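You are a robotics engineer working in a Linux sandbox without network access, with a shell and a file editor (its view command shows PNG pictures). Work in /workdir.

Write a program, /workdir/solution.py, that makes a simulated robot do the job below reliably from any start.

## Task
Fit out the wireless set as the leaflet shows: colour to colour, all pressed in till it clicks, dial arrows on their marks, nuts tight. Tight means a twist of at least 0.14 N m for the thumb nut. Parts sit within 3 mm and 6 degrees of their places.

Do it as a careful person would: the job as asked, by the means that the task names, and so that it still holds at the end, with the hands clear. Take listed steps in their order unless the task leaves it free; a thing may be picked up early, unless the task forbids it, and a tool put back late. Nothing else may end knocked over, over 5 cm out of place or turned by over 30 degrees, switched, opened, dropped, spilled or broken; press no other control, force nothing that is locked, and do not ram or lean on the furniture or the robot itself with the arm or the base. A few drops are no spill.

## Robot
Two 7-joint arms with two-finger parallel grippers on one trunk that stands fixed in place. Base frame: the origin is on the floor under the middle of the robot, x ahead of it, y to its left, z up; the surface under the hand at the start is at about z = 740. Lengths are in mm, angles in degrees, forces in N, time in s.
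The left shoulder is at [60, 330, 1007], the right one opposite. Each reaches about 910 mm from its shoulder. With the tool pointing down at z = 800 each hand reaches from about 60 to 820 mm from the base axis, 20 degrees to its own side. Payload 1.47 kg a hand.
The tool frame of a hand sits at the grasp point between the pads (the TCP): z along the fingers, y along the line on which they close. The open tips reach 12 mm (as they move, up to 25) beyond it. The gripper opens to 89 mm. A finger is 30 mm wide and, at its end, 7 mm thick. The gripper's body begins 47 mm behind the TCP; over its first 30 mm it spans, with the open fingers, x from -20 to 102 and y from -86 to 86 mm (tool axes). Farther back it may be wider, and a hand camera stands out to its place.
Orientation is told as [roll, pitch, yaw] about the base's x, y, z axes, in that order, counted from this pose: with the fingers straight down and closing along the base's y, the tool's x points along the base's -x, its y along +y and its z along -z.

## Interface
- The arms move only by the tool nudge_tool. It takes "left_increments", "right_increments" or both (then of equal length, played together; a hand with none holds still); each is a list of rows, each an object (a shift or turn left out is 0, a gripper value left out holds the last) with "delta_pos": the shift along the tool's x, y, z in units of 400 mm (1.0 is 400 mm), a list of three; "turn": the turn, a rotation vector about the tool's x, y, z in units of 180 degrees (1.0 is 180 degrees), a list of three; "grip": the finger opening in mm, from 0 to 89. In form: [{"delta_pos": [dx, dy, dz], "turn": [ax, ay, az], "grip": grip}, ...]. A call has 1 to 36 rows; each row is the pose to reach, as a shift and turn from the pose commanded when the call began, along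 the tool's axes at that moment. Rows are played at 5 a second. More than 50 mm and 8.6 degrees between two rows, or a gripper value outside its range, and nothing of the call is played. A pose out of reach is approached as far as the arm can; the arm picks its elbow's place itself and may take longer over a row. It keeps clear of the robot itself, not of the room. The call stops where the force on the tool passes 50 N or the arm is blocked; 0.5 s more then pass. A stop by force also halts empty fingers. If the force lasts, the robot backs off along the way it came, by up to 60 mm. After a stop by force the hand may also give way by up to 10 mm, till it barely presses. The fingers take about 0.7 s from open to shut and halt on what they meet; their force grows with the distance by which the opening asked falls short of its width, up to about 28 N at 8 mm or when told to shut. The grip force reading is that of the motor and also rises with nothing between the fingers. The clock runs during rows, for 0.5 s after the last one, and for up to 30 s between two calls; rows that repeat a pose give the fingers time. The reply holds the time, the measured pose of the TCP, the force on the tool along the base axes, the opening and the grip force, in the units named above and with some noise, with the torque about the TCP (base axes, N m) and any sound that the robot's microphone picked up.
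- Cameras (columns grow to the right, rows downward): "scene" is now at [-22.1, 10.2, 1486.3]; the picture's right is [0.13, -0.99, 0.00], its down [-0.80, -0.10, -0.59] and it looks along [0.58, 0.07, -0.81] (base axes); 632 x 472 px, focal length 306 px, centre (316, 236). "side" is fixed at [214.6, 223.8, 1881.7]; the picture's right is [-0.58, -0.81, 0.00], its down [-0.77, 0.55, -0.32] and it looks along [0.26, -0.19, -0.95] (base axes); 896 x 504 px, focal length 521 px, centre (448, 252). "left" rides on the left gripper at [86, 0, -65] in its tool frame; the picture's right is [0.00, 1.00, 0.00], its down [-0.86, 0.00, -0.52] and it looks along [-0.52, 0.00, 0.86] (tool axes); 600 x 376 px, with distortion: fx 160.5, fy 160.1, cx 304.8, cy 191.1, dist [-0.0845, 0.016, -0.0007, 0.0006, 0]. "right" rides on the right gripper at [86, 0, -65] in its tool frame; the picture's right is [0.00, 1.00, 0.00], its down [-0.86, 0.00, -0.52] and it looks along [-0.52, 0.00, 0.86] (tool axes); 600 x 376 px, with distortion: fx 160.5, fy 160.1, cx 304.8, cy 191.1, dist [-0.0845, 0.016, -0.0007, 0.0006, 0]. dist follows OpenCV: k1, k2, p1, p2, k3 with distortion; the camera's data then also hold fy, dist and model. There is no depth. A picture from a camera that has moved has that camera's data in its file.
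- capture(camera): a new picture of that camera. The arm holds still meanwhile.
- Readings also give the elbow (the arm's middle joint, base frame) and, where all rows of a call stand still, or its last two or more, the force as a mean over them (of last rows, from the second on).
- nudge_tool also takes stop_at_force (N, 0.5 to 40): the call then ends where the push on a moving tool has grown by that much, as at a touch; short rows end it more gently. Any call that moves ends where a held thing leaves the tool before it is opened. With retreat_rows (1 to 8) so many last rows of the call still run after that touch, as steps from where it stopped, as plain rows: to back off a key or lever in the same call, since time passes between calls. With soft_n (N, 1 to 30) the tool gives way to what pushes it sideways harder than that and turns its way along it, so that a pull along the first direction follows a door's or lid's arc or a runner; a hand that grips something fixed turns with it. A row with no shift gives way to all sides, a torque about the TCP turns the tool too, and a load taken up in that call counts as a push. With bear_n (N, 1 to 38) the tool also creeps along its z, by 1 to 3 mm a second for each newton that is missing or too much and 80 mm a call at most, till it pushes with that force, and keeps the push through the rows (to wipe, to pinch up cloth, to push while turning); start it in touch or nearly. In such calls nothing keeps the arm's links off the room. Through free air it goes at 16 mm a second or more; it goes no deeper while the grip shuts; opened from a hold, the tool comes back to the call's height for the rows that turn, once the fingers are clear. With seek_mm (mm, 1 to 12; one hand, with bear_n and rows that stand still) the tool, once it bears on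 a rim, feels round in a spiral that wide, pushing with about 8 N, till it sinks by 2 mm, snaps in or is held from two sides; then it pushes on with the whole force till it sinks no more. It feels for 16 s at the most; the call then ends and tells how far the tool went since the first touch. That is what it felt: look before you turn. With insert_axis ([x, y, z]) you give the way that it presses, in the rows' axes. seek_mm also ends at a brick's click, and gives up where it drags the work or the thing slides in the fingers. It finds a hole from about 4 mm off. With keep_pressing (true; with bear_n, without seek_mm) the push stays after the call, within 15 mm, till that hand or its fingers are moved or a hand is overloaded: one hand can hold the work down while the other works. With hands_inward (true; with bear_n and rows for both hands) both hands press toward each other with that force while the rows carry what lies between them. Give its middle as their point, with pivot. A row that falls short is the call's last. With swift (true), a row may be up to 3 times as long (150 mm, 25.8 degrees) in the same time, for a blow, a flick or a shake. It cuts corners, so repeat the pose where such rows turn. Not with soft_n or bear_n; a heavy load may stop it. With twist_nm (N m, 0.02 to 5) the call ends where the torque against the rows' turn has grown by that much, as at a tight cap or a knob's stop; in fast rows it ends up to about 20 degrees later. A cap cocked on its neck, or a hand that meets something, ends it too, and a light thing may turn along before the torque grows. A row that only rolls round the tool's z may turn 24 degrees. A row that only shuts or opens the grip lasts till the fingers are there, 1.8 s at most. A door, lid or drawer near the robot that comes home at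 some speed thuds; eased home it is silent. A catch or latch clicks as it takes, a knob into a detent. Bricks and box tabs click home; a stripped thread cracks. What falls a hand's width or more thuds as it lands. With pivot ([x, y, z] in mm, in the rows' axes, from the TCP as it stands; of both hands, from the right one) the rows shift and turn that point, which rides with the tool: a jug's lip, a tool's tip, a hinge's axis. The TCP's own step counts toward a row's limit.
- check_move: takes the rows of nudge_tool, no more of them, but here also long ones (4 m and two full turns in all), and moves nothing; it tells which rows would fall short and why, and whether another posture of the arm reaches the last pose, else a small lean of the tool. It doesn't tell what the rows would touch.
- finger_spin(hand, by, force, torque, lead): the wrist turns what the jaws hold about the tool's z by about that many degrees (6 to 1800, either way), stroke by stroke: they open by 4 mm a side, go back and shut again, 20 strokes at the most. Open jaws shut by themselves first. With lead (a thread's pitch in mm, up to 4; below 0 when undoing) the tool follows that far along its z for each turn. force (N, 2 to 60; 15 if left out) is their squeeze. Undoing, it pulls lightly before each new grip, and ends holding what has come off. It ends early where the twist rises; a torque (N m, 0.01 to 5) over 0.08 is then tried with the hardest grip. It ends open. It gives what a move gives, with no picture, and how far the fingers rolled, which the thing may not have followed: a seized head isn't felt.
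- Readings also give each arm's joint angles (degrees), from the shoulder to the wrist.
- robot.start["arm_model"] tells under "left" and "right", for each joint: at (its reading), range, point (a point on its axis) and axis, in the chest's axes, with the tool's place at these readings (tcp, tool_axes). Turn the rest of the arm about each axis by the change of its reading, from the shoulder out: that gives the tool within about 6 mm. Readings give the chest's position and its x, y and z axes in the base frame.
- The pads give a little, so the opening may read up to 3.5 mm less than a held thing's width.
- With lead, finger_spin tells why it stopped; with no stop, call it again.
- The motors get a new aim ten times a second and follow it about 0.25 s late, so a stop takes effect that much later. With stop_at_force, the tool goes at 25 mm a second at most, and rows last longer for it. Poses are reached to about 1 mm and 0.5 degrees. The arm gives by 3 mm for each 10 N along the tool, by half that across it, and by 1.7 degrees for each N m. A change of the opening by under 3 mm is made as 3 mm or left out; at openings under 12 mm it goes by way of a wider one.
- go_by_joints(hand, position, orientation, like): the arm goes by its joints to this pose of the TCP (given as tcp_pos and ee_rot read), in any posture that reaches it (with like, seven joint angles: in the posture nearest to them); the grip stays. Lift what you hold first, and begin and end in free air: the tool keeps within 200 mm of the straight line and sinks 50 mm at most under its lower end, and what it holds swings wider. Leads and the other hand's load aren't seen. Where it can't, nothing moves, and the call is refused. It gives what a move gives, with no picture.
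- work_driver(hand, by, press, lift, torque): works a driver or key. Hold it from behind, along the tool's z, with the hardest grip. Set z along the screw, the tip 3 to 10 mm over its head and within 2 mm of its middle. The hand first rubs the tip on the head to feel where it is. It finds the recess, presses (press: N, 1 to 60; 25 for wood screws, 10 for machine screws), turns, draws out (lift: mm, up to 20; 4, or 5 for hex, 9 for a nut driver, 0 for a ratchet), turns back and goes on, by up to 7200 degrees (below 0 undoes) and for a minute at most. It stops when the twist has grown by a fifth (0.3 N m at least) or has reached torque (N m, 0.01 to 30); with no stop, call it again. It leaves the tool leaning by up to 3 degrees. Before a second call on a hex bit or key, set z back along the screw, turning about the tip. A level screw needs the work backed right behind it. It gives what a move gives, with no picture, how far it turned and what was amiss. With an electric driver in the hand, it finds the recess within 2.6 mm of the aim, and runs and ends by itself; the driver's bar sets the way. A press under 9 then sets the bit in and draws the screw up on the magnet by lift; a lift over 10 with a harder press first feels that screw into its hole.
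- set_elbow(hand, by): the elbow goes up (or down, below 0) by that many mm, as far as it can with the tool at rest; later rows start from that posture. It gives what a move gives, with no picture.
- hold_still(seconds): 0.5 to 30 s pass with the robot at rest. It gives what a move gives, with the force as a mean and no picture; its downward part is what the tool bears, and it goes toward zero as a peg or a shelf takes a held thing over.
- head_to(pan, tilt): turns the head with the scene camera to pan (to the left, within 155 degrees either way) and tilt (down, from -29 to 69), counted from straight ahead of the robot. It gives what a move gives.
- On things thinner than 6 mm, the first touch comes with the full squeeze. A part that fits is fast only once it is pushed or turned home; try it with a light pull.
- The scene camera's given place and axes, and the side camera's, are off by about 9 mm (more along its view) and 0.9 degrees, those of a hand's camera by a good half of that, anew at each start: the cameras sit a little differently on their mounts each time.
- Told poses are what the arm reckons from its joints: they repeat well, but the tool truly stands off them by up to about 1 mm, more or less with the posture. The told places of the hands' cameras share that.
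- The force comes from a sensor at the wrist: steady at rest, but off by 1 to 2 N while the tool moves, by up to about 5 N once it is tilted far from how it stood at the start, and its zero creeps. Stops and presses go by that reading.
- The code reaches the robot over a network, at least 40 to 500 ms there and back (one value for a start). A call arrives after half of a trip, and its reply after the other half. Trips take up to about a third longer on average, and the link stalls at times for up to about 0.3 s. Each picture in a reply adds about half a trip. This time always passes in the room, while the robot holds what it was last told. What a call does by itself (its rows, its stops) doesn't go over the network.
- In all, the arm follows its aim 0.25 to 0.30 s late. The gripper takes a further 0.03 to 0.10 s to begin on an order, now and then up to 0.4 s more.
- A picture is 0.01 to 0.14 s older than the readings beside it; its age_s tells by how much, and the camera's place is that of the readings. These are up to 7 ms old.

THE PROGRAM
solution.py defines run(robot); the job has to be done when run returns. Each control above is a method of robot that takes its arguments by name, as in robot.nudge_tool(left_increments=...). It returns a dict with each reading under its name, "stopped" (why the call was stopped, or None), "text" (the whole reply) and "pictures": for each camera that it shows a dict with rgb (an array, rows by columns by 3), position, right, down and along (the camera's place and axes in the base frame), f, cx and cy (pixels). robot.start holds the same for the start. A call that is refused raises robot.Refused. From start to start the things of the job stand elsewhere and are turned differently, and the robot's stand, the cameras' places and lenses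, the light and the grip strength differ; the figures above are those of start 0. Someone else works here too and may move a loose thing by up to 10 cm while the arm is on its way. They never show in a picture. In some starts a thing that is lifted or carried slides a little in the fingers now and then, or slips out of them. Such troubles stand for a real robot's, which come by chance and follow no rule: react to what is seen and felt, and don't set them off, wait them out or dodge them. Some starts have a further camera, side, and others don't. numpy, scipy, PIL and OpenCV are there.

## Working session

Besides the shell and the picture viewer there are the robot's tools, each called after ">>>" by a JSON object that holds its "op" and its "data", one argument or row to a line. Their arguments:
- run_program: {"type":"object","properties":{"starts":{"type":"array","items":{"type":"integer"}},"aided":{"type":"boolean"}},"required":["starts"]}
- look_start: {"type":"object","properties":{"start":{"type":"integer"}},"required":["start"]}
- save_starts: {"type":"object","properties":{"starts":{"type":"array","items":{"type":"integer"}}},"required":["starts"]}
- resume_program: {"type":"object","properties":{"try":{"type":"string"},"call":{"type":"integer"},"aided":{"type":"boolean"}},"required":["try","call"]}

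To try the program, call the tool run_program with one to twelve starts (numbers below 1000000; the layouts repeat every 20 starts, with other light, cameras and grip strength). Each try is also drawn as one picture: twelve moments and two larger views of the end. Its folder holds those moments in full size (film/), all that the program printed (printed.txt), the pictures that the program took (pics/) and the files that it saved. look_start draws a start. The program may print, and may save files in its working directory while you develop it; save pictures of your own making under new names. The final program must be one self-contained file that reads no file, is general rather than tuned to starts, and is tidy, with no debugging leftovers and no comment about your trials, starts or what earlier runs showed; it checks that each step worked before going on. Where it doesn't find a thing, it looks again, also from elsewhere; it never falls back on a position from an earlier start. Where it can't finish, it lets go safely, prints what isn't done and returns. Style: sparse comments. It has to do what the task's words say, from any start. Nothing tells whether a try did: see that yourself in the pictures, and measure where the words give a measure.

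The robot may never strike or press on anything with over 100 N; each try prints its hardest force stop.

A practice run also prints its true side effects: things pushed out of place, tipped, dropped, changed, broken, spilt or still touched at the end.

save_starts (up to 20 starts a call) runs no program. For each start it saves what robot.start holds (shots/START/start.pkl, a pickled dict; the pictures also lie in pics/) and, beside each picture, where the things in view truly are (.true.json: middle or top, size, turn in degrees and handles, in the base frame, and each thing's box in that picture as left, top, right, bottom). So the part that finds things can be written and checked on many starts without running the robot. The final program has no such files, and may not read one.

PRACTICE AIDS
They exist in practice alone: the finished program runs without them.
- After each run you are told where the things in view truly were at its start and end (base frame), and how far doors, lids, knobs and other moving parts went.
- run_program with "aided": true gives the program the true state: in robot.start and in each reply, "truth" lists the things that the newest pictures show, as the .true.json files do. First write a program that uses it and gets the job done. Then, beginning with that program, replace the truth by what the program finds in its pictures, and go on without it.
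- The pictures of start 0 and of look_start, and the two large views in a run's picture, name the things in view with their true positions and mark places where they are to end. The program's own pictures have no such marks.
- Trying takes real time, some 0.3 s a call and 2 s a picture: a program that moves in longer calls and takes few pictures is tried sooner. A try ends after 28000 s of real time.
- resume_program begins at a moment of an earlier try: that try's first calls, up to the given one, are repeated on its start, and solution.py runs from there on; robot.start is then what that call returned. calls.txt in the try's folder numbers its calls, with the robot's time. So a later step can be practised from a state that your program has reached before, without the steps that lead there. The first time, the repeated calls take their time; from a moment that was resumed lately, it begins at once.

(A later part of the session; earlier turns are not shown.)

```bash
cd /workdir && cat src/j_arm.py
```

```text
# ---------------------------------------------------------------- the arms

CAMERA = pose(np.array([[0, 1, 0], [-0.8551, 0, -0.5184], [-0.5184, 0, 0.8551]]).T, [86, 0, -65])
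BODY = np.array([(x, y, -63, 17) for x in (-6, 6) for y in (-33, 0, 33)]
                + [(0, -20, -105, 33), (0, 20, -105, 33), (0, 0, -145, 46), (0, 0, -200, 47), (0, 0, -255, 50), (92, 0, -74, 19), (62, 0, -105, 18)], float)
BETWEEN_FINGERS = np.array([(0, y, 3, 9) for y in (-24, 0, 24)], float)
LIMB = np.array([np.eye(7)[a] * (1 - share) + np.eye(7)[b] * share
                 for a, b, share in ((4, 3, 0), (4, 3, 0.25), (4, 3, 0.5), (4, 3, 0.75), (4, 3, 1), (2, 0, 0.1), (2, 0, 0.5))])
LIMB_RADII = np.array([70, 62, 62, 62, 68, 62, 62.0])
TRUNK = post(75, 700, 1070, 60, 330) + post(75, 700, 1070, 60, -330) + post(60, 700, 1560, -30, 0) + box((-300, 160), (-700, 700), (0, 745))


def finger_spheres(width):
    """Centres and radii of spheres that fill both fingers; the first eight are the tips' corners."""
    finger = [(x, y, 0, 0) for x in (-15, 15) for y in (0, 7)] + [(x, 3.5, 3.5, 3.5) for x in (-11.5, -4, 4, 11.5)]
    finger += [(x, 4.5, back, 4.5) for x in (-10.5, 0, 10.5) for back in (12, 22, 33)]
    finger += [(x, 8.5, back, 8.5) for x in (-5, 5) for back in (48, 61)] + [(0, 19, 62, 10), (0, 31, 72, 11)]
    return np.array([(x, side * (width / 2 + y), tip_reach(width) - back, r) for x, y, back, r in finger for side in (-1, 1)])


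FINGERS = np.array([finger_spheres(width) for width in range(90)])


def clearance(frames, spheres, world):
    return np.min(world.distance(carry(frames, spheres[..., :3])) - spheres[..., 3], axis=-1)


def balls(centres, radii):
    return Solids(pose(pos=centres), np.outer(radii, (0.95, 0.95, 0.9)), np.ones(len(radii)))


class Arm:
    def __init__(self, robot, hand, state):
        self.robot, self.hand, self.state, self.camera = robot, hand, state, Camera()
        self.kin = Kinematics(robot.start["arm_model"][hand], pose(np.array(state["chest axes"]).T, state["chest position"]))
        self.side = np.sign(self.kin.shoulder[1])
        self.aim, self.stopped, self.trail = self.tool, None, [self.q] * 8
        self.load, self.hold, self.grasp, self.other = None, None, None, None

    @property
    def tool(self):
        return pose(from_angles(self.state[f"{self.hand}_ee_rot"]), self.state[f"{self.hand}_tcp_pos"])

    @property
    def q(self):
        return np.array(self.state[f"{self.hand}_joint angles"], float)

    @property
    def width(self):
        return self.state[f"{self.hand}_grip_width"]

    @property
    def force(self):
        return np.array(self.state[f"{self.hand}_contact_force"])

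    @property
    def clicks(self):
        return self.state["clicks"]

    def call(self, control, **arguments):
        try:
            reply = getattr(self.robot, control)(**arguments)
        except self.robot.Refused as refusal:
            raise Trouble(f"{control} was refused: {refusal}") from None
        self.state.update({key: value for key, value in reply.items() if key.startswith(HANDS)})
        self.listen(reply)
        self.stopped = reply["stopped"]
        if self.load:
            self.load.frame = self.tool @ self.hold

    def listen(self, reply):
        self.state["clicks"] += any(line.startswith("heard") and ("snap" in line or "click" in line) for line in reply["text"].splitlines())

    def capture(self):
        reply = self.robot.capture(camera=self.hand)
        self.listen(reply)
        return View(self.camera, reply["pictures"][self.hand], self.tool, self.width)

    def rows(self, targets, grip=None, step=30.0):
        """Rows that lead from the commanded pose through the targets."""
        frames = [self.aim]
        for target in targets:
            start, way = frames[-1], untwist(inverse(frames[-1]) @ target)
            count = int(max(1, np.ceil(np.linalg.norm(way[:3]) / step), np.ceil(np.linalg.norm(way[3:]) / min(8, step))))
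            frames += [between(start, target, (k + 1) / count) for k in range(count)]
        if len(frames) > 37:
            return self.rows(targets, grip, step * 1.1)
        ways = [untwist(inverse(self.aim) @ frame) for frame in frames[1:]]
        extra = {} if grip is None else {"grip": float(np.clip(grip, 0, 89))}
        return [{"delta_pos": (way[:3] / 400).tolist(), "turn": (way[3:] / 180).tolist(), **extra} for way in ways]

    def arrive(self, target):
        miss = untwist(inverse(target) @ self.tool)
        there = not self.stopped and np.linalg.norm(miss[:3]) < 1.6 and np.linalg.norm(miss[3:]) < 1
        self.aim = target if there else self.tool
        return there

    def nudge(self, *targets, grip=None, step=30.0, **options):
        """Move in straight lines; gives whether the tool got there."""
        self.call("nudge_tool", **{f"{self.hand}_increments": self.rows(targets, grip, step)}, **options)
        return self.arrive(targets[-1])

    def move(self, *targets, grip=None, step=10.0):
        """Move through free air, and make up for a miss."""
        if not (self.nudge(*targets, grip=grip, step=step) or self.stopped):
            self.nudge(targets[-1], step=step)
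        if self.stopped:
            raise Trouble(f"the {self.hand} hand was stopped: {self.stopped}")

    def bear(self, force, seek):
        """Feel downward for a hole and push into it."""
        down = (-self.aim[2, :3]).tolist()
        self.call("nudge_tool", **{f"{self.hand}_increments": self.rows([self.aim] * 3)}, bear_n=force, seek_mm=seek, insert_axis=down)
        self.aim = self.tool

    def touch(self, depth, force=4):
        """Go down slowly, by so much at most, till something is felt."""
        self.nudge(shifted(self.aim, -depth * Z), stop_at_force=force, step=1.3)

    def push(self, force, depth=12.0):
        """Press down in steps till it clicks, steering against the arm's sideways give; gives how far the tool sank."""
        start, zero, clicks = self.tool, self.force, self.clicks
        target = shifted(self.aim, -5 * Z)
        for _ in range(14):
            self.nudge(target, target, step=2.5)
            self.aim = self.tool if self.stopped else target
            load, sunk = self.force - zero, start[2, 3] - self.tool[2, 3]
            here = shifted(start, -sunk * Z)
            if self.stopped or self.clicks > clicks or load[2] > force - 1.5 or sunk > depth:
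                break
            lead = untwist(inverse(self.tool) @ shifted(target, 0.3 * load * (1, 1, 0)))
            target = here @ twist(lead * min(load[2] + 8, force) / load[2]) if load[2] > 4 else shifted(target, -4 * Z)
        stopped = self.stopped
        self.nudge(here, step=5)
        self.stopped = self.stopped or stopped
        return sunk

    def grip(self, width):
        self.call("nudge_tool", **{f"{self.hand}_increments": [{"grip": float(np.clip(width, 0, 89))}]})

    def spheres(self):
        load = [] if self.load is None else [np.pad(carry(self.hold, self.load.kind.shape.skin[::5, :3]), ((0, 0), (0, 1)), constant_values=3)]
        return np.concatenate([finger_spheres(self.width)[np.r_[0:8, 34:46]], BODY] + load)

    def solids(self):
        limb = balls(LIMB @ self.kin.forward(self.q)[1], LIMB_RADII)
        hand = (gripper_solids(self.width) + balls(BODY[6:, :3], BODY[6:, 3])).moved(self.tool)
        return limb + hand + (self.load.solids if self.load else Solids())

    def limb_clearance(self, places, world):
        return np.min((world + TRUNK).distance(LIMB[:5] @ places) - LIMB_RADII[:5], axis=-1)

    def reach(self, tools, world, near=None, step=10.0, cling=1.0, spare=4.0):
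        """For each tool pose the cost of its best posture (infinite without one), and that posture."""
        costs, best = np.full(len(tools), np.inf), np.zeros((len(tools), 7))
        index, q, slack = self.kin.postures(tools, step) if len(tools) else ([], None, None)
        if not len(index):
            return costs, best
        places, room = self.kin.forward(q)[1], np.minimum(q - self.kin.low, self.kin.high - q)
        cost = (np.sum((np.maximum(25 - room, 0) / 12) ** 2, axis=1) + (np.maximum(30 - slack, 0) / 16) ** 2 + (np.maximum(slack - 390, 0) / 45) ** 2
                + (np.maximum(20 - np.abs(q[:, 5]), 0) / 12) ** 2 + (np.maximum(1300 - places[:, 3, 2], 0) / 170) ** 2
                + (np.maximum(8 - np.abs(q[:, 1]), 0) / 8) ** 2 + (q[:, 2] / 80) ** 2 + np.abs(q[:, 4]) / 200)
        if near is not None:
            cost += cling * (np.max(np.abs(q - near), axis=1) / 100 + np.sum(np.abs(q - near)[:, :6], axis=1) / 300)
        order = np.lexsort((cost, index))
        order = order[(np.arange(len(order)) - np.searchsorted(index[order], index[order]) < 6) & (slack[order] > spare) & (room[order].min(axis=1) > 6)]
        order = order[self.limb_clearance(places[order], world[(world.halves.max(axis=1) > 50) | (world.frames[:, 2, 3] > 920)]) > 8][::-1]
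        costs[index[order]], best[index[order]] = cost[order], q[order]
        return costs, best

    def room_at(self, q, world):
        """The tool's places in these postures, and how far the arm keeps from things and from itself."""
        tools, places = self.kin.forward(q)
        spheres = self.spheres()
        points = carry(tools, spheres[:, :3])
        own = np.linalg.norm(points[:, :, None] - (LIMB[3:] @ places)[:, None], axis=-1) - LIMB_RADII[3:]
        hand = np.minimum((world + TRUNK).distance(points), own.min(axis=-1) + 20) - spheres[:, 3]
        return tools[:, :3, 3], np.minimum(hand.min(axis=-1), self.limb_clearance(places, world))

    def way_cost(self, a, b, world, bounds):
        """What it costs to turn the joints evenly from a to b: more for passing near things, infinite for coming too near."""
        turn = np.abs(b - a).max()
        points, gap = self.room_at(np.linspace(a, b, int(turn / 4) + 3), world)
        gone = np.linspace(0, 1, len(gap)) * (np.linalg.norm(points[-1] - points[0]) + turn)
        need, wish = (np.minimum(most, np.minimum(gap[0] + rate * gone, gap[-1] + rate * gone[::-1]) - 3) for most, rate in ((16, 0.1), (45, 0.25)))
        outside = 0 if bounds is None else np.sum(~bounds(points) & (np.minimum(gone, gone[::-1]) > 70))
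        return turn + 40 + np.maximum(wish - gap, 0).sum() + 30 * outside if np.all(gap >= need) else np.inf

    def stations(self, start, goal, world, spare):
        """Postures by which a way may pass: above its ends, high over the table, where the arm came by, and so many at random."""
        dice, found = np.random.default_rng(spare), []
        for q, tool in zip((start, goal), self.kin.forward([start, goal])[0]):
            inward = unit((np.array([480, self.side * 100, 0]) - tool[:3, 3]) * (1, 1, 0))
            lifts = shifted(tool, np.array([(up * Z + aside * inward) for up in (0, 50, 110, 190, 280) for aside in (0, 60, 140)])[1:])
            found += [self.reach(lifts, world, q, 4.0, 3.0)]
        high = pose(spin(Z, np.arange(0, 360, 45))[:, None] @ TOOL_DOWN, [(430, self.side * y, 1080) for y in (0, 180, 360)])
        found += [self.reach(high.reshape(-1, 4, 4), world, (start + goal) / 2)]
        anywhere = np.linspace(start, goal, spare) + dice.normal(0, 25, (spare, 7))
        anywhere = anywhere[(self.kin.margin(anywhere) > 8) & np.all(self.kin.forward(anywhere)[0][:, (0, 2), 3] > (230, 900), axis=1)]
        postures = np.concatenate([q[np.isfinite(cost)] for cost, q in found] + [anywhere, self.trail[-8:]])
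        points, gap = self.room_at(postures, world)
        return postures[(gap > np.where(np.arange(len(gap))[::-1] < 8, 12, 20)) & (points[:, 2] < 1250)]

    def find_way(self, goal, world, bounds):
        """The postures along the cheapest clear way to the goal; a stretch is checked only once a way needs it."""
        start = self.q
        if self.way_cost(start, goal, world, bounds) < np.abs(goal - start).max() + 80:
            return [goal]
        for spare in (0, 400):
            nodes = [start, goal, *self.stations(start, goal, world, spare)]
            costs, known = np.abs(np.array(nodes)[:, None] - nodes).max(axis=-1) + 40, set()
            while len(known) < 200 + spare:
                before, way = dijkstra(costs, indices=1, return_predecessors=True)[1], [0]
                while way[-1] not in (1, -9999):
                    way.append(before[way[-1]])
                if way[-1] != 1:
                    break
                unknown = [pair for pair in zip(way, way[1:]) if pair not in known]
                if not unknown:
                    return [nodes[k] for k in way[1:]]
                for a, b in sorted(unknown, key=min):
                    costs[a, b] = costs[b, a] = self.way_cost(nodes[a], nodes[b], world, bounds)
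                    known.add((a, b))
                    if np.isinf(costs[a, b]):
                        break
        raise Trouble("no clear way")

    def astray(self, q):
        """Whether the arm is far from this posture; the first and third joints may stand in for each other."""
        off = self.q - q
        return np.abs(np.r_[off[[1, 3, 4, 5, 6]], off[0] + off[2], off[0] / 3]).max() > 15

    def swing(self, q, tool):
        """Go by the joints, in stages short enough to keep near straight lines."""
        path, turn = self.kin.forward(np.linspace(self.q, q, 11))[0], np.abs(q - self.q).max()
        points = path[:, :3, 3]
        bulge = np.linalg.norm(points - np.linspace(points[0], points[-1], 11), axis=1).max()
        if bulge < 140 and points[:, 2].min() > points[[0, -1], 2].min() - 30:
            with suppress(Trouble):
                self.call("go_by_joints", hand=self.hand, position=tool[:3, 3].tolist(), orientation=to_angles(tool[:3, :3]), like=q.tolist())
                return self.arrive(tool)
        if turn < 30:
            before, after = self.room_at(np.array([self.q, q]), self.other.solids())[1]
            if after < min(before, 70):
                raise Trouble("the arms would come too close")
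            return self.nudge(*path[2:-1:2], tool, step=20, stop_at_force=8)
        half = (self.q + q) / 2
        self.swing(half, path[5])
        if not (self.stopped or self.astray(half)):
            self.swing(q, tool)

    def travel(self, q, tool, world, bounds, stages):
        """Follow a clear way of at most so many stages to the tool pose, planning anew where the arm strays from it."""
        for _ in range(3):
            way = self.find_way(q, world, bounds)
            if len(way) > stages:
                raise Trouble("the way is too winding")
            for via in way:
                self.trail.append(self.q)
                force, target = self.force, tool if via is q else self.kin.forward(via)[0]
                self.swing(via, target)
                if np.linalg.norm(self.force - force) > 8 and np.linalg.norm((self.tool - target)[:3, 3]) > 3 and not self.stopped:
                    self.nudge(shifted(self.aim, 20 * unit(self.force - force)), step=5)
                    self.stopped = "it met something"
                if self.stopped:
                    raise Trouble(f"the {self.hand} arm was stopped: {self.stopped}")
                if self.astray(via):
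                    break
            if np.abs(untwist(inverse(tool) @ self.tool)).max() < 5:
                return
        raise Trouble(f"the {self.hand} arm did not get there")
```

```bash
cd /workdir && cat src/n_job.py
```

```text
# ---------------------------------------------------------------- handling

def widest(tool, width, world, most=20):
    """The opening, up to so much over this width, that leaves the most room on both sides of each finger."""
    openings = np.minimum(width + np.arange(4, most + 1, 1.0), 89)
    fingers = np.array([finger_spheres(opening) for opening in openings])
    tops = world.frames[:, 2, 3] + dot(np.abs(world.frames[:, 2, :3]), world.halves)
    gaps = clearance(tool, fingers, world[tops > carry(tool, fingers[0, :8, :3])[:, 2].min()])
    return openings[np.minimum(gaps, (openings - width) / 2).argmax()]


def slips(arm):
    """Holds into which the load may have slid or turned between the pads."""
    skin = carry(arm.hold, arm.load.kind.shape.skin[:, :3])
    off_pads = np.abs(skin - (0, 0, tip_reach(arm.width) - 18)) - (15, 0, 18)
    pivot = pose(pos=skin[np.argsort(np.maximum(off_pads[:, ::2], 0).sum(axis=1) - off_pads[:, 1])[:8]].mean(axis=0))
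    slides = pose(pos=np.array([(0, 0, 0), (4, 0, 0), (-4, 0, 0), (0, 0, 4), (0, 0, -4), (0, 0, 9)]))
    holds = np.r_[slides, pivot @ pose(spin(Y, np.outer((-1, 1), (12, 25, 45, 70)).ravel())) @ inverse(pivot)] @ arm.hold
    if arm.load.kind.sort == "valve":
        return np.r_[holds, pivot @ pose(spin(X, (-10, -5, 5, 10))) @ inverse(pivot) @ arm.hold]
    return np.r_[holds, arm.hold @ pose(spin(X, (-40, -20, 20, 40)))] if arm.load.kind.sort == "coil" else holds


def fit_hold(arm, views):
    """The held part's pose as the views show it, its match, and the match of the pose in which it is taken to be."""
    kind, cover, starts = arm.load.kind, gripper_solids(arm.width).grown(0.5).moved(arm.tool), arm.tool @ slips(arm)
    frames = np.r_[refine(kind.shape, starts[:1], views, (2, 1.5, 1), cover, stiff(0.4, 0.5)),
                   refine(kind.shape, starts, views, (4, 3, 2, 1.5, 1), cover, stiff((2, 0.5, 2), (0.5, 4, 0.5), arm.tool[:3, :3]))]
    scores = match(kind, frames, views, cover)
    return frames[scores.argmax()], scores.max(), scores[0]


def squared(kind, hold, width):
    """The hold that shutting fingers make of one that is askew."""
    axis, pads = hold[:3, 2 if kind.round else 0], pose(pos=[0, hold[1, 3], tip_reach(width) - 8])
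    hold = pads @ pose(align(axis, unit(axis * (1, 0, 1)))) @ inverse(pads) @ hold
    return shifted(hold, -hold[1, 3] * Y)


class Handler(Lookout):
    """Picks parts up, passes them from hand to hand and lays them down."""

    def near_hand(self, arm, part):
        """What the fingers have to keep clear of, the part aside."""
        other = arm.other
        return self.planner.world(part).near(part.frame[:3, 3], 350) + (gripper_solids(other.width).moved(other.tool) if other.load else Solids())

    def close_on(self, part, grip, views=()):
        """Bring the open fingers about the part and shut them; the views are the other hand's, if that holds it."""
        arm, kind = grip.arm, part.kind
        tool, world = part.frame @ grip.frame, self.near_hand(arm, part)
        opening = widest(tool, grip.width, world)
        away = way_out(arm, tool, opening, world + part.solids)
        self.go(arm, shifted(tool, away), tool)
        view, cover = arm.capture(), world.grown(-0.7).near(tool[:3, 3], 200)
        if view.shows(carry(part.frame, kind.shape.hull), cover).mean() > 0.4 and not part.socketed:
            frame = refine(kind.shape, part.frame[None], [view, *views], (3, 2, 1.5), cover, stiff(1.0, 1.0) if views else stiff((1.5, 1.5, 0.3), 0.5))
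            if not views and part.troubles < 3 and match(kind, frame, [view], cover)[0] < 0.45 * min(part.score, kind.sure):
                raise Trouble(f"the {kind.name} has moved")
            shift = frame[0, :3, 3] - part.frame[:3, 3]
            tool = shifted(tool, shift * min(1, 3 / np.linalg.norm(shift + 1e-6)))
        arm.move(shifted(tool, away), shifted(tool, away / 2), grip=opening, step=12)
        arm.nudge(tool, stop_at_force=7, step=4)
        blocked = np.linalg.norm(arm.tool[:3, 3] - tool[:3, 3]) > 3
        if not blocked:
            arm.grip(0)
        if blocked or not (6 if grip.askew else grip.width - 4.5) < arm.width < grip.width + (7.5 if kind.sort == "valve" else 3):
            arm.grip(opening)
            arm.move(shifted(tool, away))
            raise Trouble(f"the {kind.name} was not caught")
        arm.load, arm.grasp, part.left_in, part.socketed = part, grip, None, False
        arm.hold = squared(kind, inverse(grip.frame), arm.width) if grip.askew else inverse(grip.frame)

    def check_load(self, arm):
        if arm.load and (arm.width < 4 or "left the tool" in (arm.stopped or "")):
            part, arm.load = arm.load, None
            if not arm.other.load:
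                part.fall()
            raise Trouble(f"the {part.kind.name} slipped out")
        if arm.load and not arm.grasp.askew and arm.width < arm.grasp.width - 7:
            arm.grasp.askew = True
            raise Trouble(f"the {arm.load.kind.name} has shifted in the fingers")

    def pick_up(self, part, grip):
        arm = grip.arm
        part.missed.append(part.frame @ grip.frame)
        self.use(arm)
        self.close_on(part, grip)
        part.missed = []
        start = arm.aim
        arm.move(shifted(start, 12 * Z), step=4)
        arm.move(shifted(start, 55 * Z), step=20)
        self.check_load(arm)

    def middle(self):
        return np.array([self.room.near + 130, np.clip(self.room.case[1, 3], 0, 60), 990])

    def show_hold(self, arm):
        """Hold the load out for the other hand's camera, and correct the hold where the pictures plainly call for it."""
        part, kind = arm.load, arm.load.kind
        tools = pose(spin(Z, np.arange(0, 360, 30)) @ arm.tool[:3, :3], self.middle())
        self.go(arm, tools[np.argmin(arm.reach(tools, self.world(arm), arm.q)[0] + 3 * tools[:, 1, 1] ** 2)])
        self.check_load(arm)
        views = self.look(part.frame[:3, 3], kind.size, 2, wanted=[0.3 * Z - arm.side * Y], downs=(5, 25, 45), distances=(110, 145, 190, 240, 290))
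        self.park(arm.other)
        frame, best, kept = fit_hold(arm, views + [arm.capture()])
        if best > max(0.35 * kind.sure, 2 * kept) or (views and best > max(0.7 * kind.sure, 1.15 * kept)):
            arm.hold, part.frame = inverse(arm.tool) @ frame, frame
        if views and best > 0.9 * kind.sure and arm.grasp.askew:
            arm.grasp.askew, arm.grasp.width = False, arm.width + 1

    def study_hold(self, arm):
        """Check how the part sits in the fingers; gives the case's frame as this hand sees it."""
        self.check_load(arm)
        part, kind, views = arm.load, arm.load.kind, [arm.capture()]
        case = self.follow_case(views) if CASE.moved(self.room.case).distance(part.frame[:3, 3]) < 100 else self.room.case
        if np.linalg.norm(carry(case @ inverse(self.room.case), part.frame[None, :3, 3]) - part.frame[:3, 3]) > 6:
            self.move_case(case)
            raise Trouble("the set has moved")
        frame, best, kept = fit_hold(arm, views)
        slid, tilted = np.linalg.norm(untwist(inverse(part.frame) @ frame).reshape(2, 3), axis=1)
        if best < 0.4 * kind.sure or (best > 1.2 * kept and (slid > 4.5 or tilted > 10)):
            with suppress(Trouble):
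                self.show_hold(arm)
            if not arm.load:
                raise Trouble(f"the {kind.name} slipped out")
        elif kind.name == "dial":
            frame, plainness = best_spin(kind, part.frame, views, self.cover(part), 25)
            arm.hold = inverse(arm.tool) @ frame if plainness > 0.33 else arm.hold
        return case

    def let_go(self, arm):
        part, arm.load = arm.load, None
        world = self.near_hand(arm, part)
        opening = widest(arm.tool, arm.grasp.width, world, 14)
        arm.grip(opening)
        start, away = arm.tool, way_out(arm, arm.tool, opening, world + part.solids, 50)
        arm.nudge(shifted(arm.aim, away / 5), step=5)
        arm.move(shifted(start, away))

    def hand_over(self, giver, grip):
        part, taker, world = giver.load, grip.arm, self.planner.world()
        frames = pose(Rotation.random(1500, 0).as_matrix(), self.middle() + self.planner.dice.uniform(-55, 55, (1500, 3)))
        tools = [frames @ inverse(giver.hold), frames @ grip.frame]
        facing = sum(arm.side * tool[:, 1, 2] + np.maximum(tool[:, 2, 2], 0) for arm, tool in zip((giver, taker), tools))
        facing[np.minimum(*(clearance(tool, BODY, world + TRUNK) for tool in tools)) < 45] = np.inf
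        best = np.argsort(facing)[:250]
        first, second = (arm.reach(tool[best], world, arm.q, cling=0.5)[0] for arm, tool in zip((giver, taker), tools))
        cost = first + second + frames[best, 2, 3] / 100 + facing[best]
        if np.isinf(cost.min()):
            raise Trouble("the hands can't meet")
        self.go(giver, tools[0][best[cost.argmin()]])
        self.study_hold(giver)
        self.close_on(part, grip, [giver.capture()])
        self.let_go(giver)
        self.check_load(taker)
        self.park(giver)

    def over(self, arms, tools, width, height, world):
        """Bring one of the arms to so high above the handiest of these tool poses; gives the arm and that pose's index."""
        path = shifted(tools[:, None], np.outer(np.linspace(0, height, 4), Z))
        gaps = np.minimum(clearance(path, finger_spheres(width), world), clearance(path, BODY, world) / 2).min(axis=1)
        risk = np.where(gaps > -1, np.maximum(5 - gaps, 0) ** 2 / 3 + (angle_between(tools[:, :3, 2], -Z) / 60) ** 2, np.inf)
        costs = risk + [sum(arm.reach(path[:, k], world, arm.q)[0] for k in (0, -1)) / 2 for arm in arms]
        for flat in np.argsort(costs, axis=None)[:min(4, np.isfinite(costs).sum())]:
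            arm, pick = arms[flat // len(tools)], flat % len(tools)
            self.check_load(arm)
            with suppress(Trouble):
                self.use(arm)
                self.go(arm, path[pick, -1], tools[pick])
                return arm, pick
        raise Trouble("there is no room for the hand")

    def hover(self, arm, targets, height):
        """Carry the part to so high above the handiest of these poses and check on it; gives that pose as this hand sees it."""
        case = None
        for _ in range(2):
            tools = targets @ inverse(arm.hold)
            pick = self.over([arm], tools, arm.width + 4, height + 15, self.planner.world())[1]
            arm.move(shifted(tools[pick], height * Z))
            case = self.study_hold(arm) if case is None else case
            if np.abs(untwist(inverse(shifted(targets[pick], height * Z)) @ arm.tool @ arm.hold)).max() < 8:
                break
        return case @ inverse(self.room.case) @ targets[pick]

    def lay_down(self, arm, targets):
        part, height = arm.load, 40 if arm.grasp.askew else 18
        target = self.hover(arm, targets, height)
        tool = target @ inverse(arm.hold)
        arm.move(shifted(tool, height * Z))
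        arm.nudge(shifted(tool, 6 * Z), stop_at_force=4, step=4)
        if not arm.stopped:
            arm.touch(12, 3)
        self.check_load(arm)
        self.let_go(arm)
        part.frame = target
        if arm.grasp.askew:
            part.fall()

    def get_rid_of(self, arm):
        """Lay the load down in the open: as it rests if that can be done, else in any way."""
        part, world = arm.load, self.planner.world()
        rests = [tilt for tilt in part.kind.rests if tilt != 46]
        for tilts, count in ((rests, 2), (rests, 8), ((60, 120), 4), ((30, 150), 4), ((0, 180), 8)):
            places = [rest @ part.kind.grasps.copies for tilt in tilts
                      for rest in self.planner.resting_places(part, tilt, part.frame[:3, 3], world, count)]
            arm.grasp.askew |= tilts is not rests
            with suppress(Trouble):
                if places:
                    self.lay_down(arm, np.concatenate(places))
            if not arm.load:
                return
        for _ in range(3):
            arm.nudge(shifted(arm.aim, -100 * Z), stop_at_force=4, step=4)
            if arm.stopped:
                break
        self.let_go(arm)
        part.fall()

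    def empty_hands(self):
        for arm in self.arms:
            with suppress(Trouble):
                self.check_load(arm)
            with suppress(Trouble):
                if arm.load and arm.other.load:
                    self.let_go(arm)
                if arm.load:
                    arm.nudge(shifted(arm.aim, 25 * Z), step=6)
                    self.check_load(arm)
                    self.show_hold(arm)
            with suppress(Trouble):
                if arm.load:
                    self.get_rid_of(arm)


# ---------------------------------------------------------------- the job

class Fitter(Handler):
    """Brings the parts into their seats and makes them fast."""

    def feel_in(self, arm, seat, home, trial):
        """Feel round for the seat with the held part; gives whether it entered."""
        tool = home @ inverse(arm.hold)
        arm.move(shifted(tool, (seat.entry + 3) * Z), step=6)
        arm.bear(12 if seat.snaps else 10, 3 + min(trial, 2))
        self.check_load(arm)
        off = (arm.tool - tool)[:3, 3]
        return -6 < off[2] < seat.snug and np.linalg.norm(off[:2]) < 3.8 + 0.6 * trial

    def key_in(self, arm, seat, home):
        """Lower the held valve at several places till its base enters, then press at several turns till its key does; gives whether the base did."""
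        def height():
            self.check_load(arm)
            return arm.load.frame[2, 3] - home[2, 3]

        def lift(above, turn):
            tool = shifted(home @ pose(spin(Z, turn), place) @ inverse(arm.hold), above * Z)
            arm.move(shifted(arm.tool, (above - height()) * Z), tool, step=5)

        clicks, rim = arm.clicks, np.inf
        for place in np.r_[[0 * Z], circle(6) * 2.4, circle(12) * 4.6]:
            lift(seat.entry + 6, 0)
            arm.touch(seat.entry + 11, 5)
            touched = height()
            if touched < 1.5:
                return False
            if touched < rim - 2.5:
                arm.push(15, 6)
                if height() < max(touched - 2.5, 8):
                    break
                rim = touched
        else:
            return False
        highest = -np.inf
        for tries, turn in enumerate((0, 6, -6, 12, -12, 18, -18, 0)):
            if arm.clicks > clicks or height() < highest - 2.3:
                break
            if tries:
                place = (inverse(home) @ arm.load.frame)[:3, 3] * (1, 1, 0)
                lift(height() + 6, turn)
            arm.push(22, 16)
            highest = max(highest, height())
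        return True

    def insert(self, arm, seat, targets):
        """Bring the held part into its seat and push; gives whether it clicked."""
        kind, clicks = seat.kind, arm.clicks
        slides = (0, 1.6, -1.6, 0, 0) if kind.name == "cartridge" else (0, 0, 0)
        for trial, slide in enumerate(slides):
            if trial and not slide:
                self.show_hold(arm)
            if not slide:
                target = self.hover(arm, targets, seat.entry + 12)
            home = target @ pose(pos=slide * Z)
            arm.move(shifted(home @ inverse(arm.hold), (seat.entry + 12) * Z), step=6)
            entered = self.key_in(arm, seat, home) if kind.sort == "valve" else self.feel_in(arm, seat, home, trial)
            if entered and seat.snaps and arm.clicks == clicks:
                sunk = arm.push(29 if kind.sort == "valve" else 42)
                self.check_load(arm)
                entered = kind.sort == "valve" or (kind.sort == "cartridge" and sunk > 7) or trial + 1 == len(slides)
            if entered or arm.clicks > clicks:
                return arm.clicks > clicks
            arm.move(shifted(arm.tool, (seat.entry + 12 + home[2, 3] - arm.load.frame[2, 3]) * Z), step=6)
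        raise Trouble(f"the {kind.name} did not go in")

    def stand_over(self, place, width, part, leans=(0,)):
        """Bring the handier hand, pointing down at this opening, above the place; gives the arm and its pose with the tips there."""
        rots = (spin(Z, np.arange(0, 360, 15))[:, None] @ spin(Y, np.array(leans)) @ TOOL_DOWN).reshape(-1, 3, 3)
        tools = pose(rots, place - tip_reach(width) * rots[:, :, 2])
        arm, pick = self.over(self.arms, tools, width, 50, self.planner.ground(part) + self.room.walls())
        arm.move(arm.aim, shifted(tools[pick], 30 * Z), grip=width, step=5)
        return arm, tools[pick]

    def press_home(self, part):
        """Press on the part's top with shut fingers; gives whether it clicked."""
        top = np.r_[part.frame[:2, 3], carry(part.frame, part.kind.shape.hull)[:, 2].max()]
        try:
            arm, tool = self.stand_over(top, 0, part)
        except Trouble:
            arm, tool = self.stand_over(top, 0, part, (-24, -12, 12, 24))
        clicks = arm.clicks
        arm.move(shifted(tool, 8 * Z))
        arm.touch(18)
        if arm.stopped and arm.clicks == clicks:
            arm.push(44)
        arm.move(shifted(tool, 40 * Z))
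        return arm.clicks > clicks

    def tighten(self, part, seat):
        """Spin the nut down its stud; gives whether it was there and came tight."""
        arm, tool = self.stand_over((self.room.case @ seat.frame)[:3, 3] + Z, 32, part)
        arm.nudge(tool, stop_at_force=8, step=5)
        tight = there = np.linalg.norm((arm.tool - tool)[:3, 3]) < 3
        if there:
            arm.grip(0)
            tight = there = 18 < arm.width < 25
            arm.grip(32)
        for _ in range(4 * there):
            arm.call("finger_spin", hand=arm.hand, by=1800, torque=0.2, lead=0.8)
            tight, arm.aim = "torque" in (arm.stopped or ""), arm.tool
            if arm.stopped:
                break
        arm.move(shifted(arm.aim, 45 * Z))
        return tight

    def height_in(self, part, seat):
        """How far close pictures show the part above its place in the seat; None if it is not in the seat."""
        kind, home, views = part.kind, self.room.case @ seat.frame, []
        if part.socketed:
            return part.frame[2, 3] - home[2, 3]
        if kind.round and abs(home[2, 2]) > 0.99:
            home = home @ pose(spin(Z, angle_about(Z, home[:3, 0], part.frame[:3, 0])))
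        cover, starts = self.planner.ground(part).grown(-0.7).near(home[:3, 3], 200), shifted(home, np.outer(np.arange(0, seat.snug + 3, 2), Z))
        for enough in (0.4, 0.3) if kind.name == "link" else (0.75, 0.65):
            sides = [unseen_side(views, home[:3, 3])] if views else []
            new = self.look(home[:3, 3], kind.size, 2, without=[part], wanted=sides, downs=(35, 52))
            views += [corrected(view, self.follow_case([view]), self.room.case) for view in new]
            frames = refine(kind.shape, starts, views, (3, 2, 1.5), cover, stiff((0.5, 0.5, 2), 1.5))
            scores = match(kind, frames, views, cover)
            off = (frames[scores.argmax()] - home)[:3, 3]
            if scores.max() > enough * kind.sure and np.linalg.norm(off[:2]) < 2.5 and off[2] < seat.snug + 3:
                part.frame, part.score = frames[scores.argmax()], scores.max()
                return off[2]
        return None

    def make_fast(self, part, seat):
        """Press or screw a part that stands in its seat home; gives whether it is home."""
        if part.kind.name == "nut":
            return any(self.tighten(part, seat) and (self.height_in(part, seat) or 0) < 2.5 for _ in range(2))
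        for tries in range(3):
            height = self.height_in(part, seat)
            if height is None or part.kind.name == "link":
                return height is not None
            if tries == 2:
                return height < 1.5 and part.score > part.kind.sure
            if self.press_home(part):
                return True

    def set_arrow(self, part, seat):
        """Turn a seated dial till its arrow is on the mark; gives whether it is."""
        home = self.room.case @ seat.frame
        for tries in range(3):
            views = self.look(home[:3, 3], 25, 2, without=[part], downs=(52, 70))
            part.frame, plainness = best_spin(part.kind, home, views, self.cover(part))
            error = angle_about(Z, part.frame[:3, 0], home[:3, 0])
            if abs(error) < 2.5 + tries or tries == 2 or plainness < 0.3:
                return abs(error) < 5.5 and plainness >= 0.3
            arm, tool = self.stand_over(home[:3, 3] - 3 * Z, 46, part)
            arm.nudge(tool, stop_at_force=8, step=5)
            arm.grip(0)
            arm.nudge(arm.aim @ pose(spin(Z, -error)), twist_nm=0.6, step=2)
            arm.grip(46)
            arm.move(shifted(arm.tool, 45 * Z))

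    def bring(self, part, move):
        arm, seat = move.grips[-1].arm, move.seat
        self.pick_up(part, move.grips[0])
        if len(move.grips) > 1:
            self.hand_over(move.grips[0].arm, move.grips[1])
            if part.kind.sort == "coil":
                self.show_hold(arm)
        if not seat:
            return self.lay_down(arm, move.target @ (part.kind.grasps.copies if abs(move.target[2, 2]) > 0.99 else pose()[None]))
        clicked = self.insert(arm, seat, move.target[None] if part.kind.keyed else move.target @ part.kind.grasps.copies)
        part.left_in, part.seat = seat, seat if clicked else None
        if part.kind.sort == "valve" and not clicked:
            part.socketed, part.frame = True, shifted(self.room.case @ seat.frame, 4 * Z)
        self.let_go(arm)
        self.finish(part, seat)

    def finish(self, part, seat):
        if not (part.seat or self.make_fast(part, seat)):
            raise Trouble(f"the {part.kind.name} is not fast")
        part.seat, part.frame = seat, self.room.case @ seat.frame

    def recover(self, seat):
        """Put down whatever is held, and look for whatever fell; it may have stayed in the seat."""
        self.empty_hands()
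        for part in self.parts:
            if part.fell_at is not None:
                place, part.fell_at, part.frame = part.fell_at, None, self.room.case @ seat.frame
                if part.kind is seat.kind and np.linalg.norm(place - part.frame[:3, 3]) < 60 and self.height_in(part, seat) is not None:
                    part.left_in, part.socketed = seat, part.kind.sort == "valve"
                    return self.finish(part, seat)
                part.frame = None
                self.seek_near(part, place)

    def advance(self, part, seat):
        """One more move toward filling the seat."""
        views = self.inspect(part)
        move = self.planner.route(part, seat, not part.kind.keyed or self.find_key(part, views))
        for neighbour in self.planner.in_the_way(part) if move.cost > 14 else ():
            if np.isfinite(self.planner.put_aside(neighbour, part.frame[:3, 3]).cost):
                self.inspect(neighbour)
                part, move = neighbour, self.planner.put_aside(neighbour, part.frame[:3, 3])
                break
        taking = self.planner.takings(part).min() if np.isfinite(move.cost) else np.inf
        cost, grip = self.planner.snatch(part) if taking > 7 else (np.inf, None)
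        if cost + 5 < taking:
            self.pick_up(part, grip)
            return self.recover(seat)
        if np.isinf(move.cost):
            raise Trouble(f"the {part.kind.name} can't be taken")
        self.bring(part, move)

    def fill(self, seat):
        """Fill the seat, trying again after each trouble."""
        for _ in range(15):
            part = next((part for part in self.parts if part.left_in is seat and part.frame is not None), None) or self.locate(seat.kind)
            if part is None:
                return
            try:
                if not part.seat:
                    self.advance(part, seat)
                if part.seat:
                    seat.done = part.kind.name != "dial" or self.set_arrow(part, seat)
                    return
            except Trouble:
                part.troubles += 1
                with suppress(Trouble):
                    self.recover(seat)
                    self.track_case()
                if part.troubles % 3 == 0 and self.sweeps < MOST_SWEEPS:
                    if part.frame is not None and not part.left_in and part.score < 1.2 * part.kind.sure:
                        self.ghosts.append(Part(part.kind, part.frame))
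                        part.frame = None
                    self.review()

    def fit_out(self, seats):
        self.survey()
        for seat in seats * 2:
            if not seat.done:
                self.fill(seat)
        for arm in self.arms:
            self.park(arm)


def run(robot):
    seats = leaflet()
    try:
        Fitter(robot).fit_out(seats)
    except Trouble as trouble:
        print("Gave up:", trouble)
    for seat in seats:
        if not seat.done:
            print("Not done:", seat.kind.name)
```

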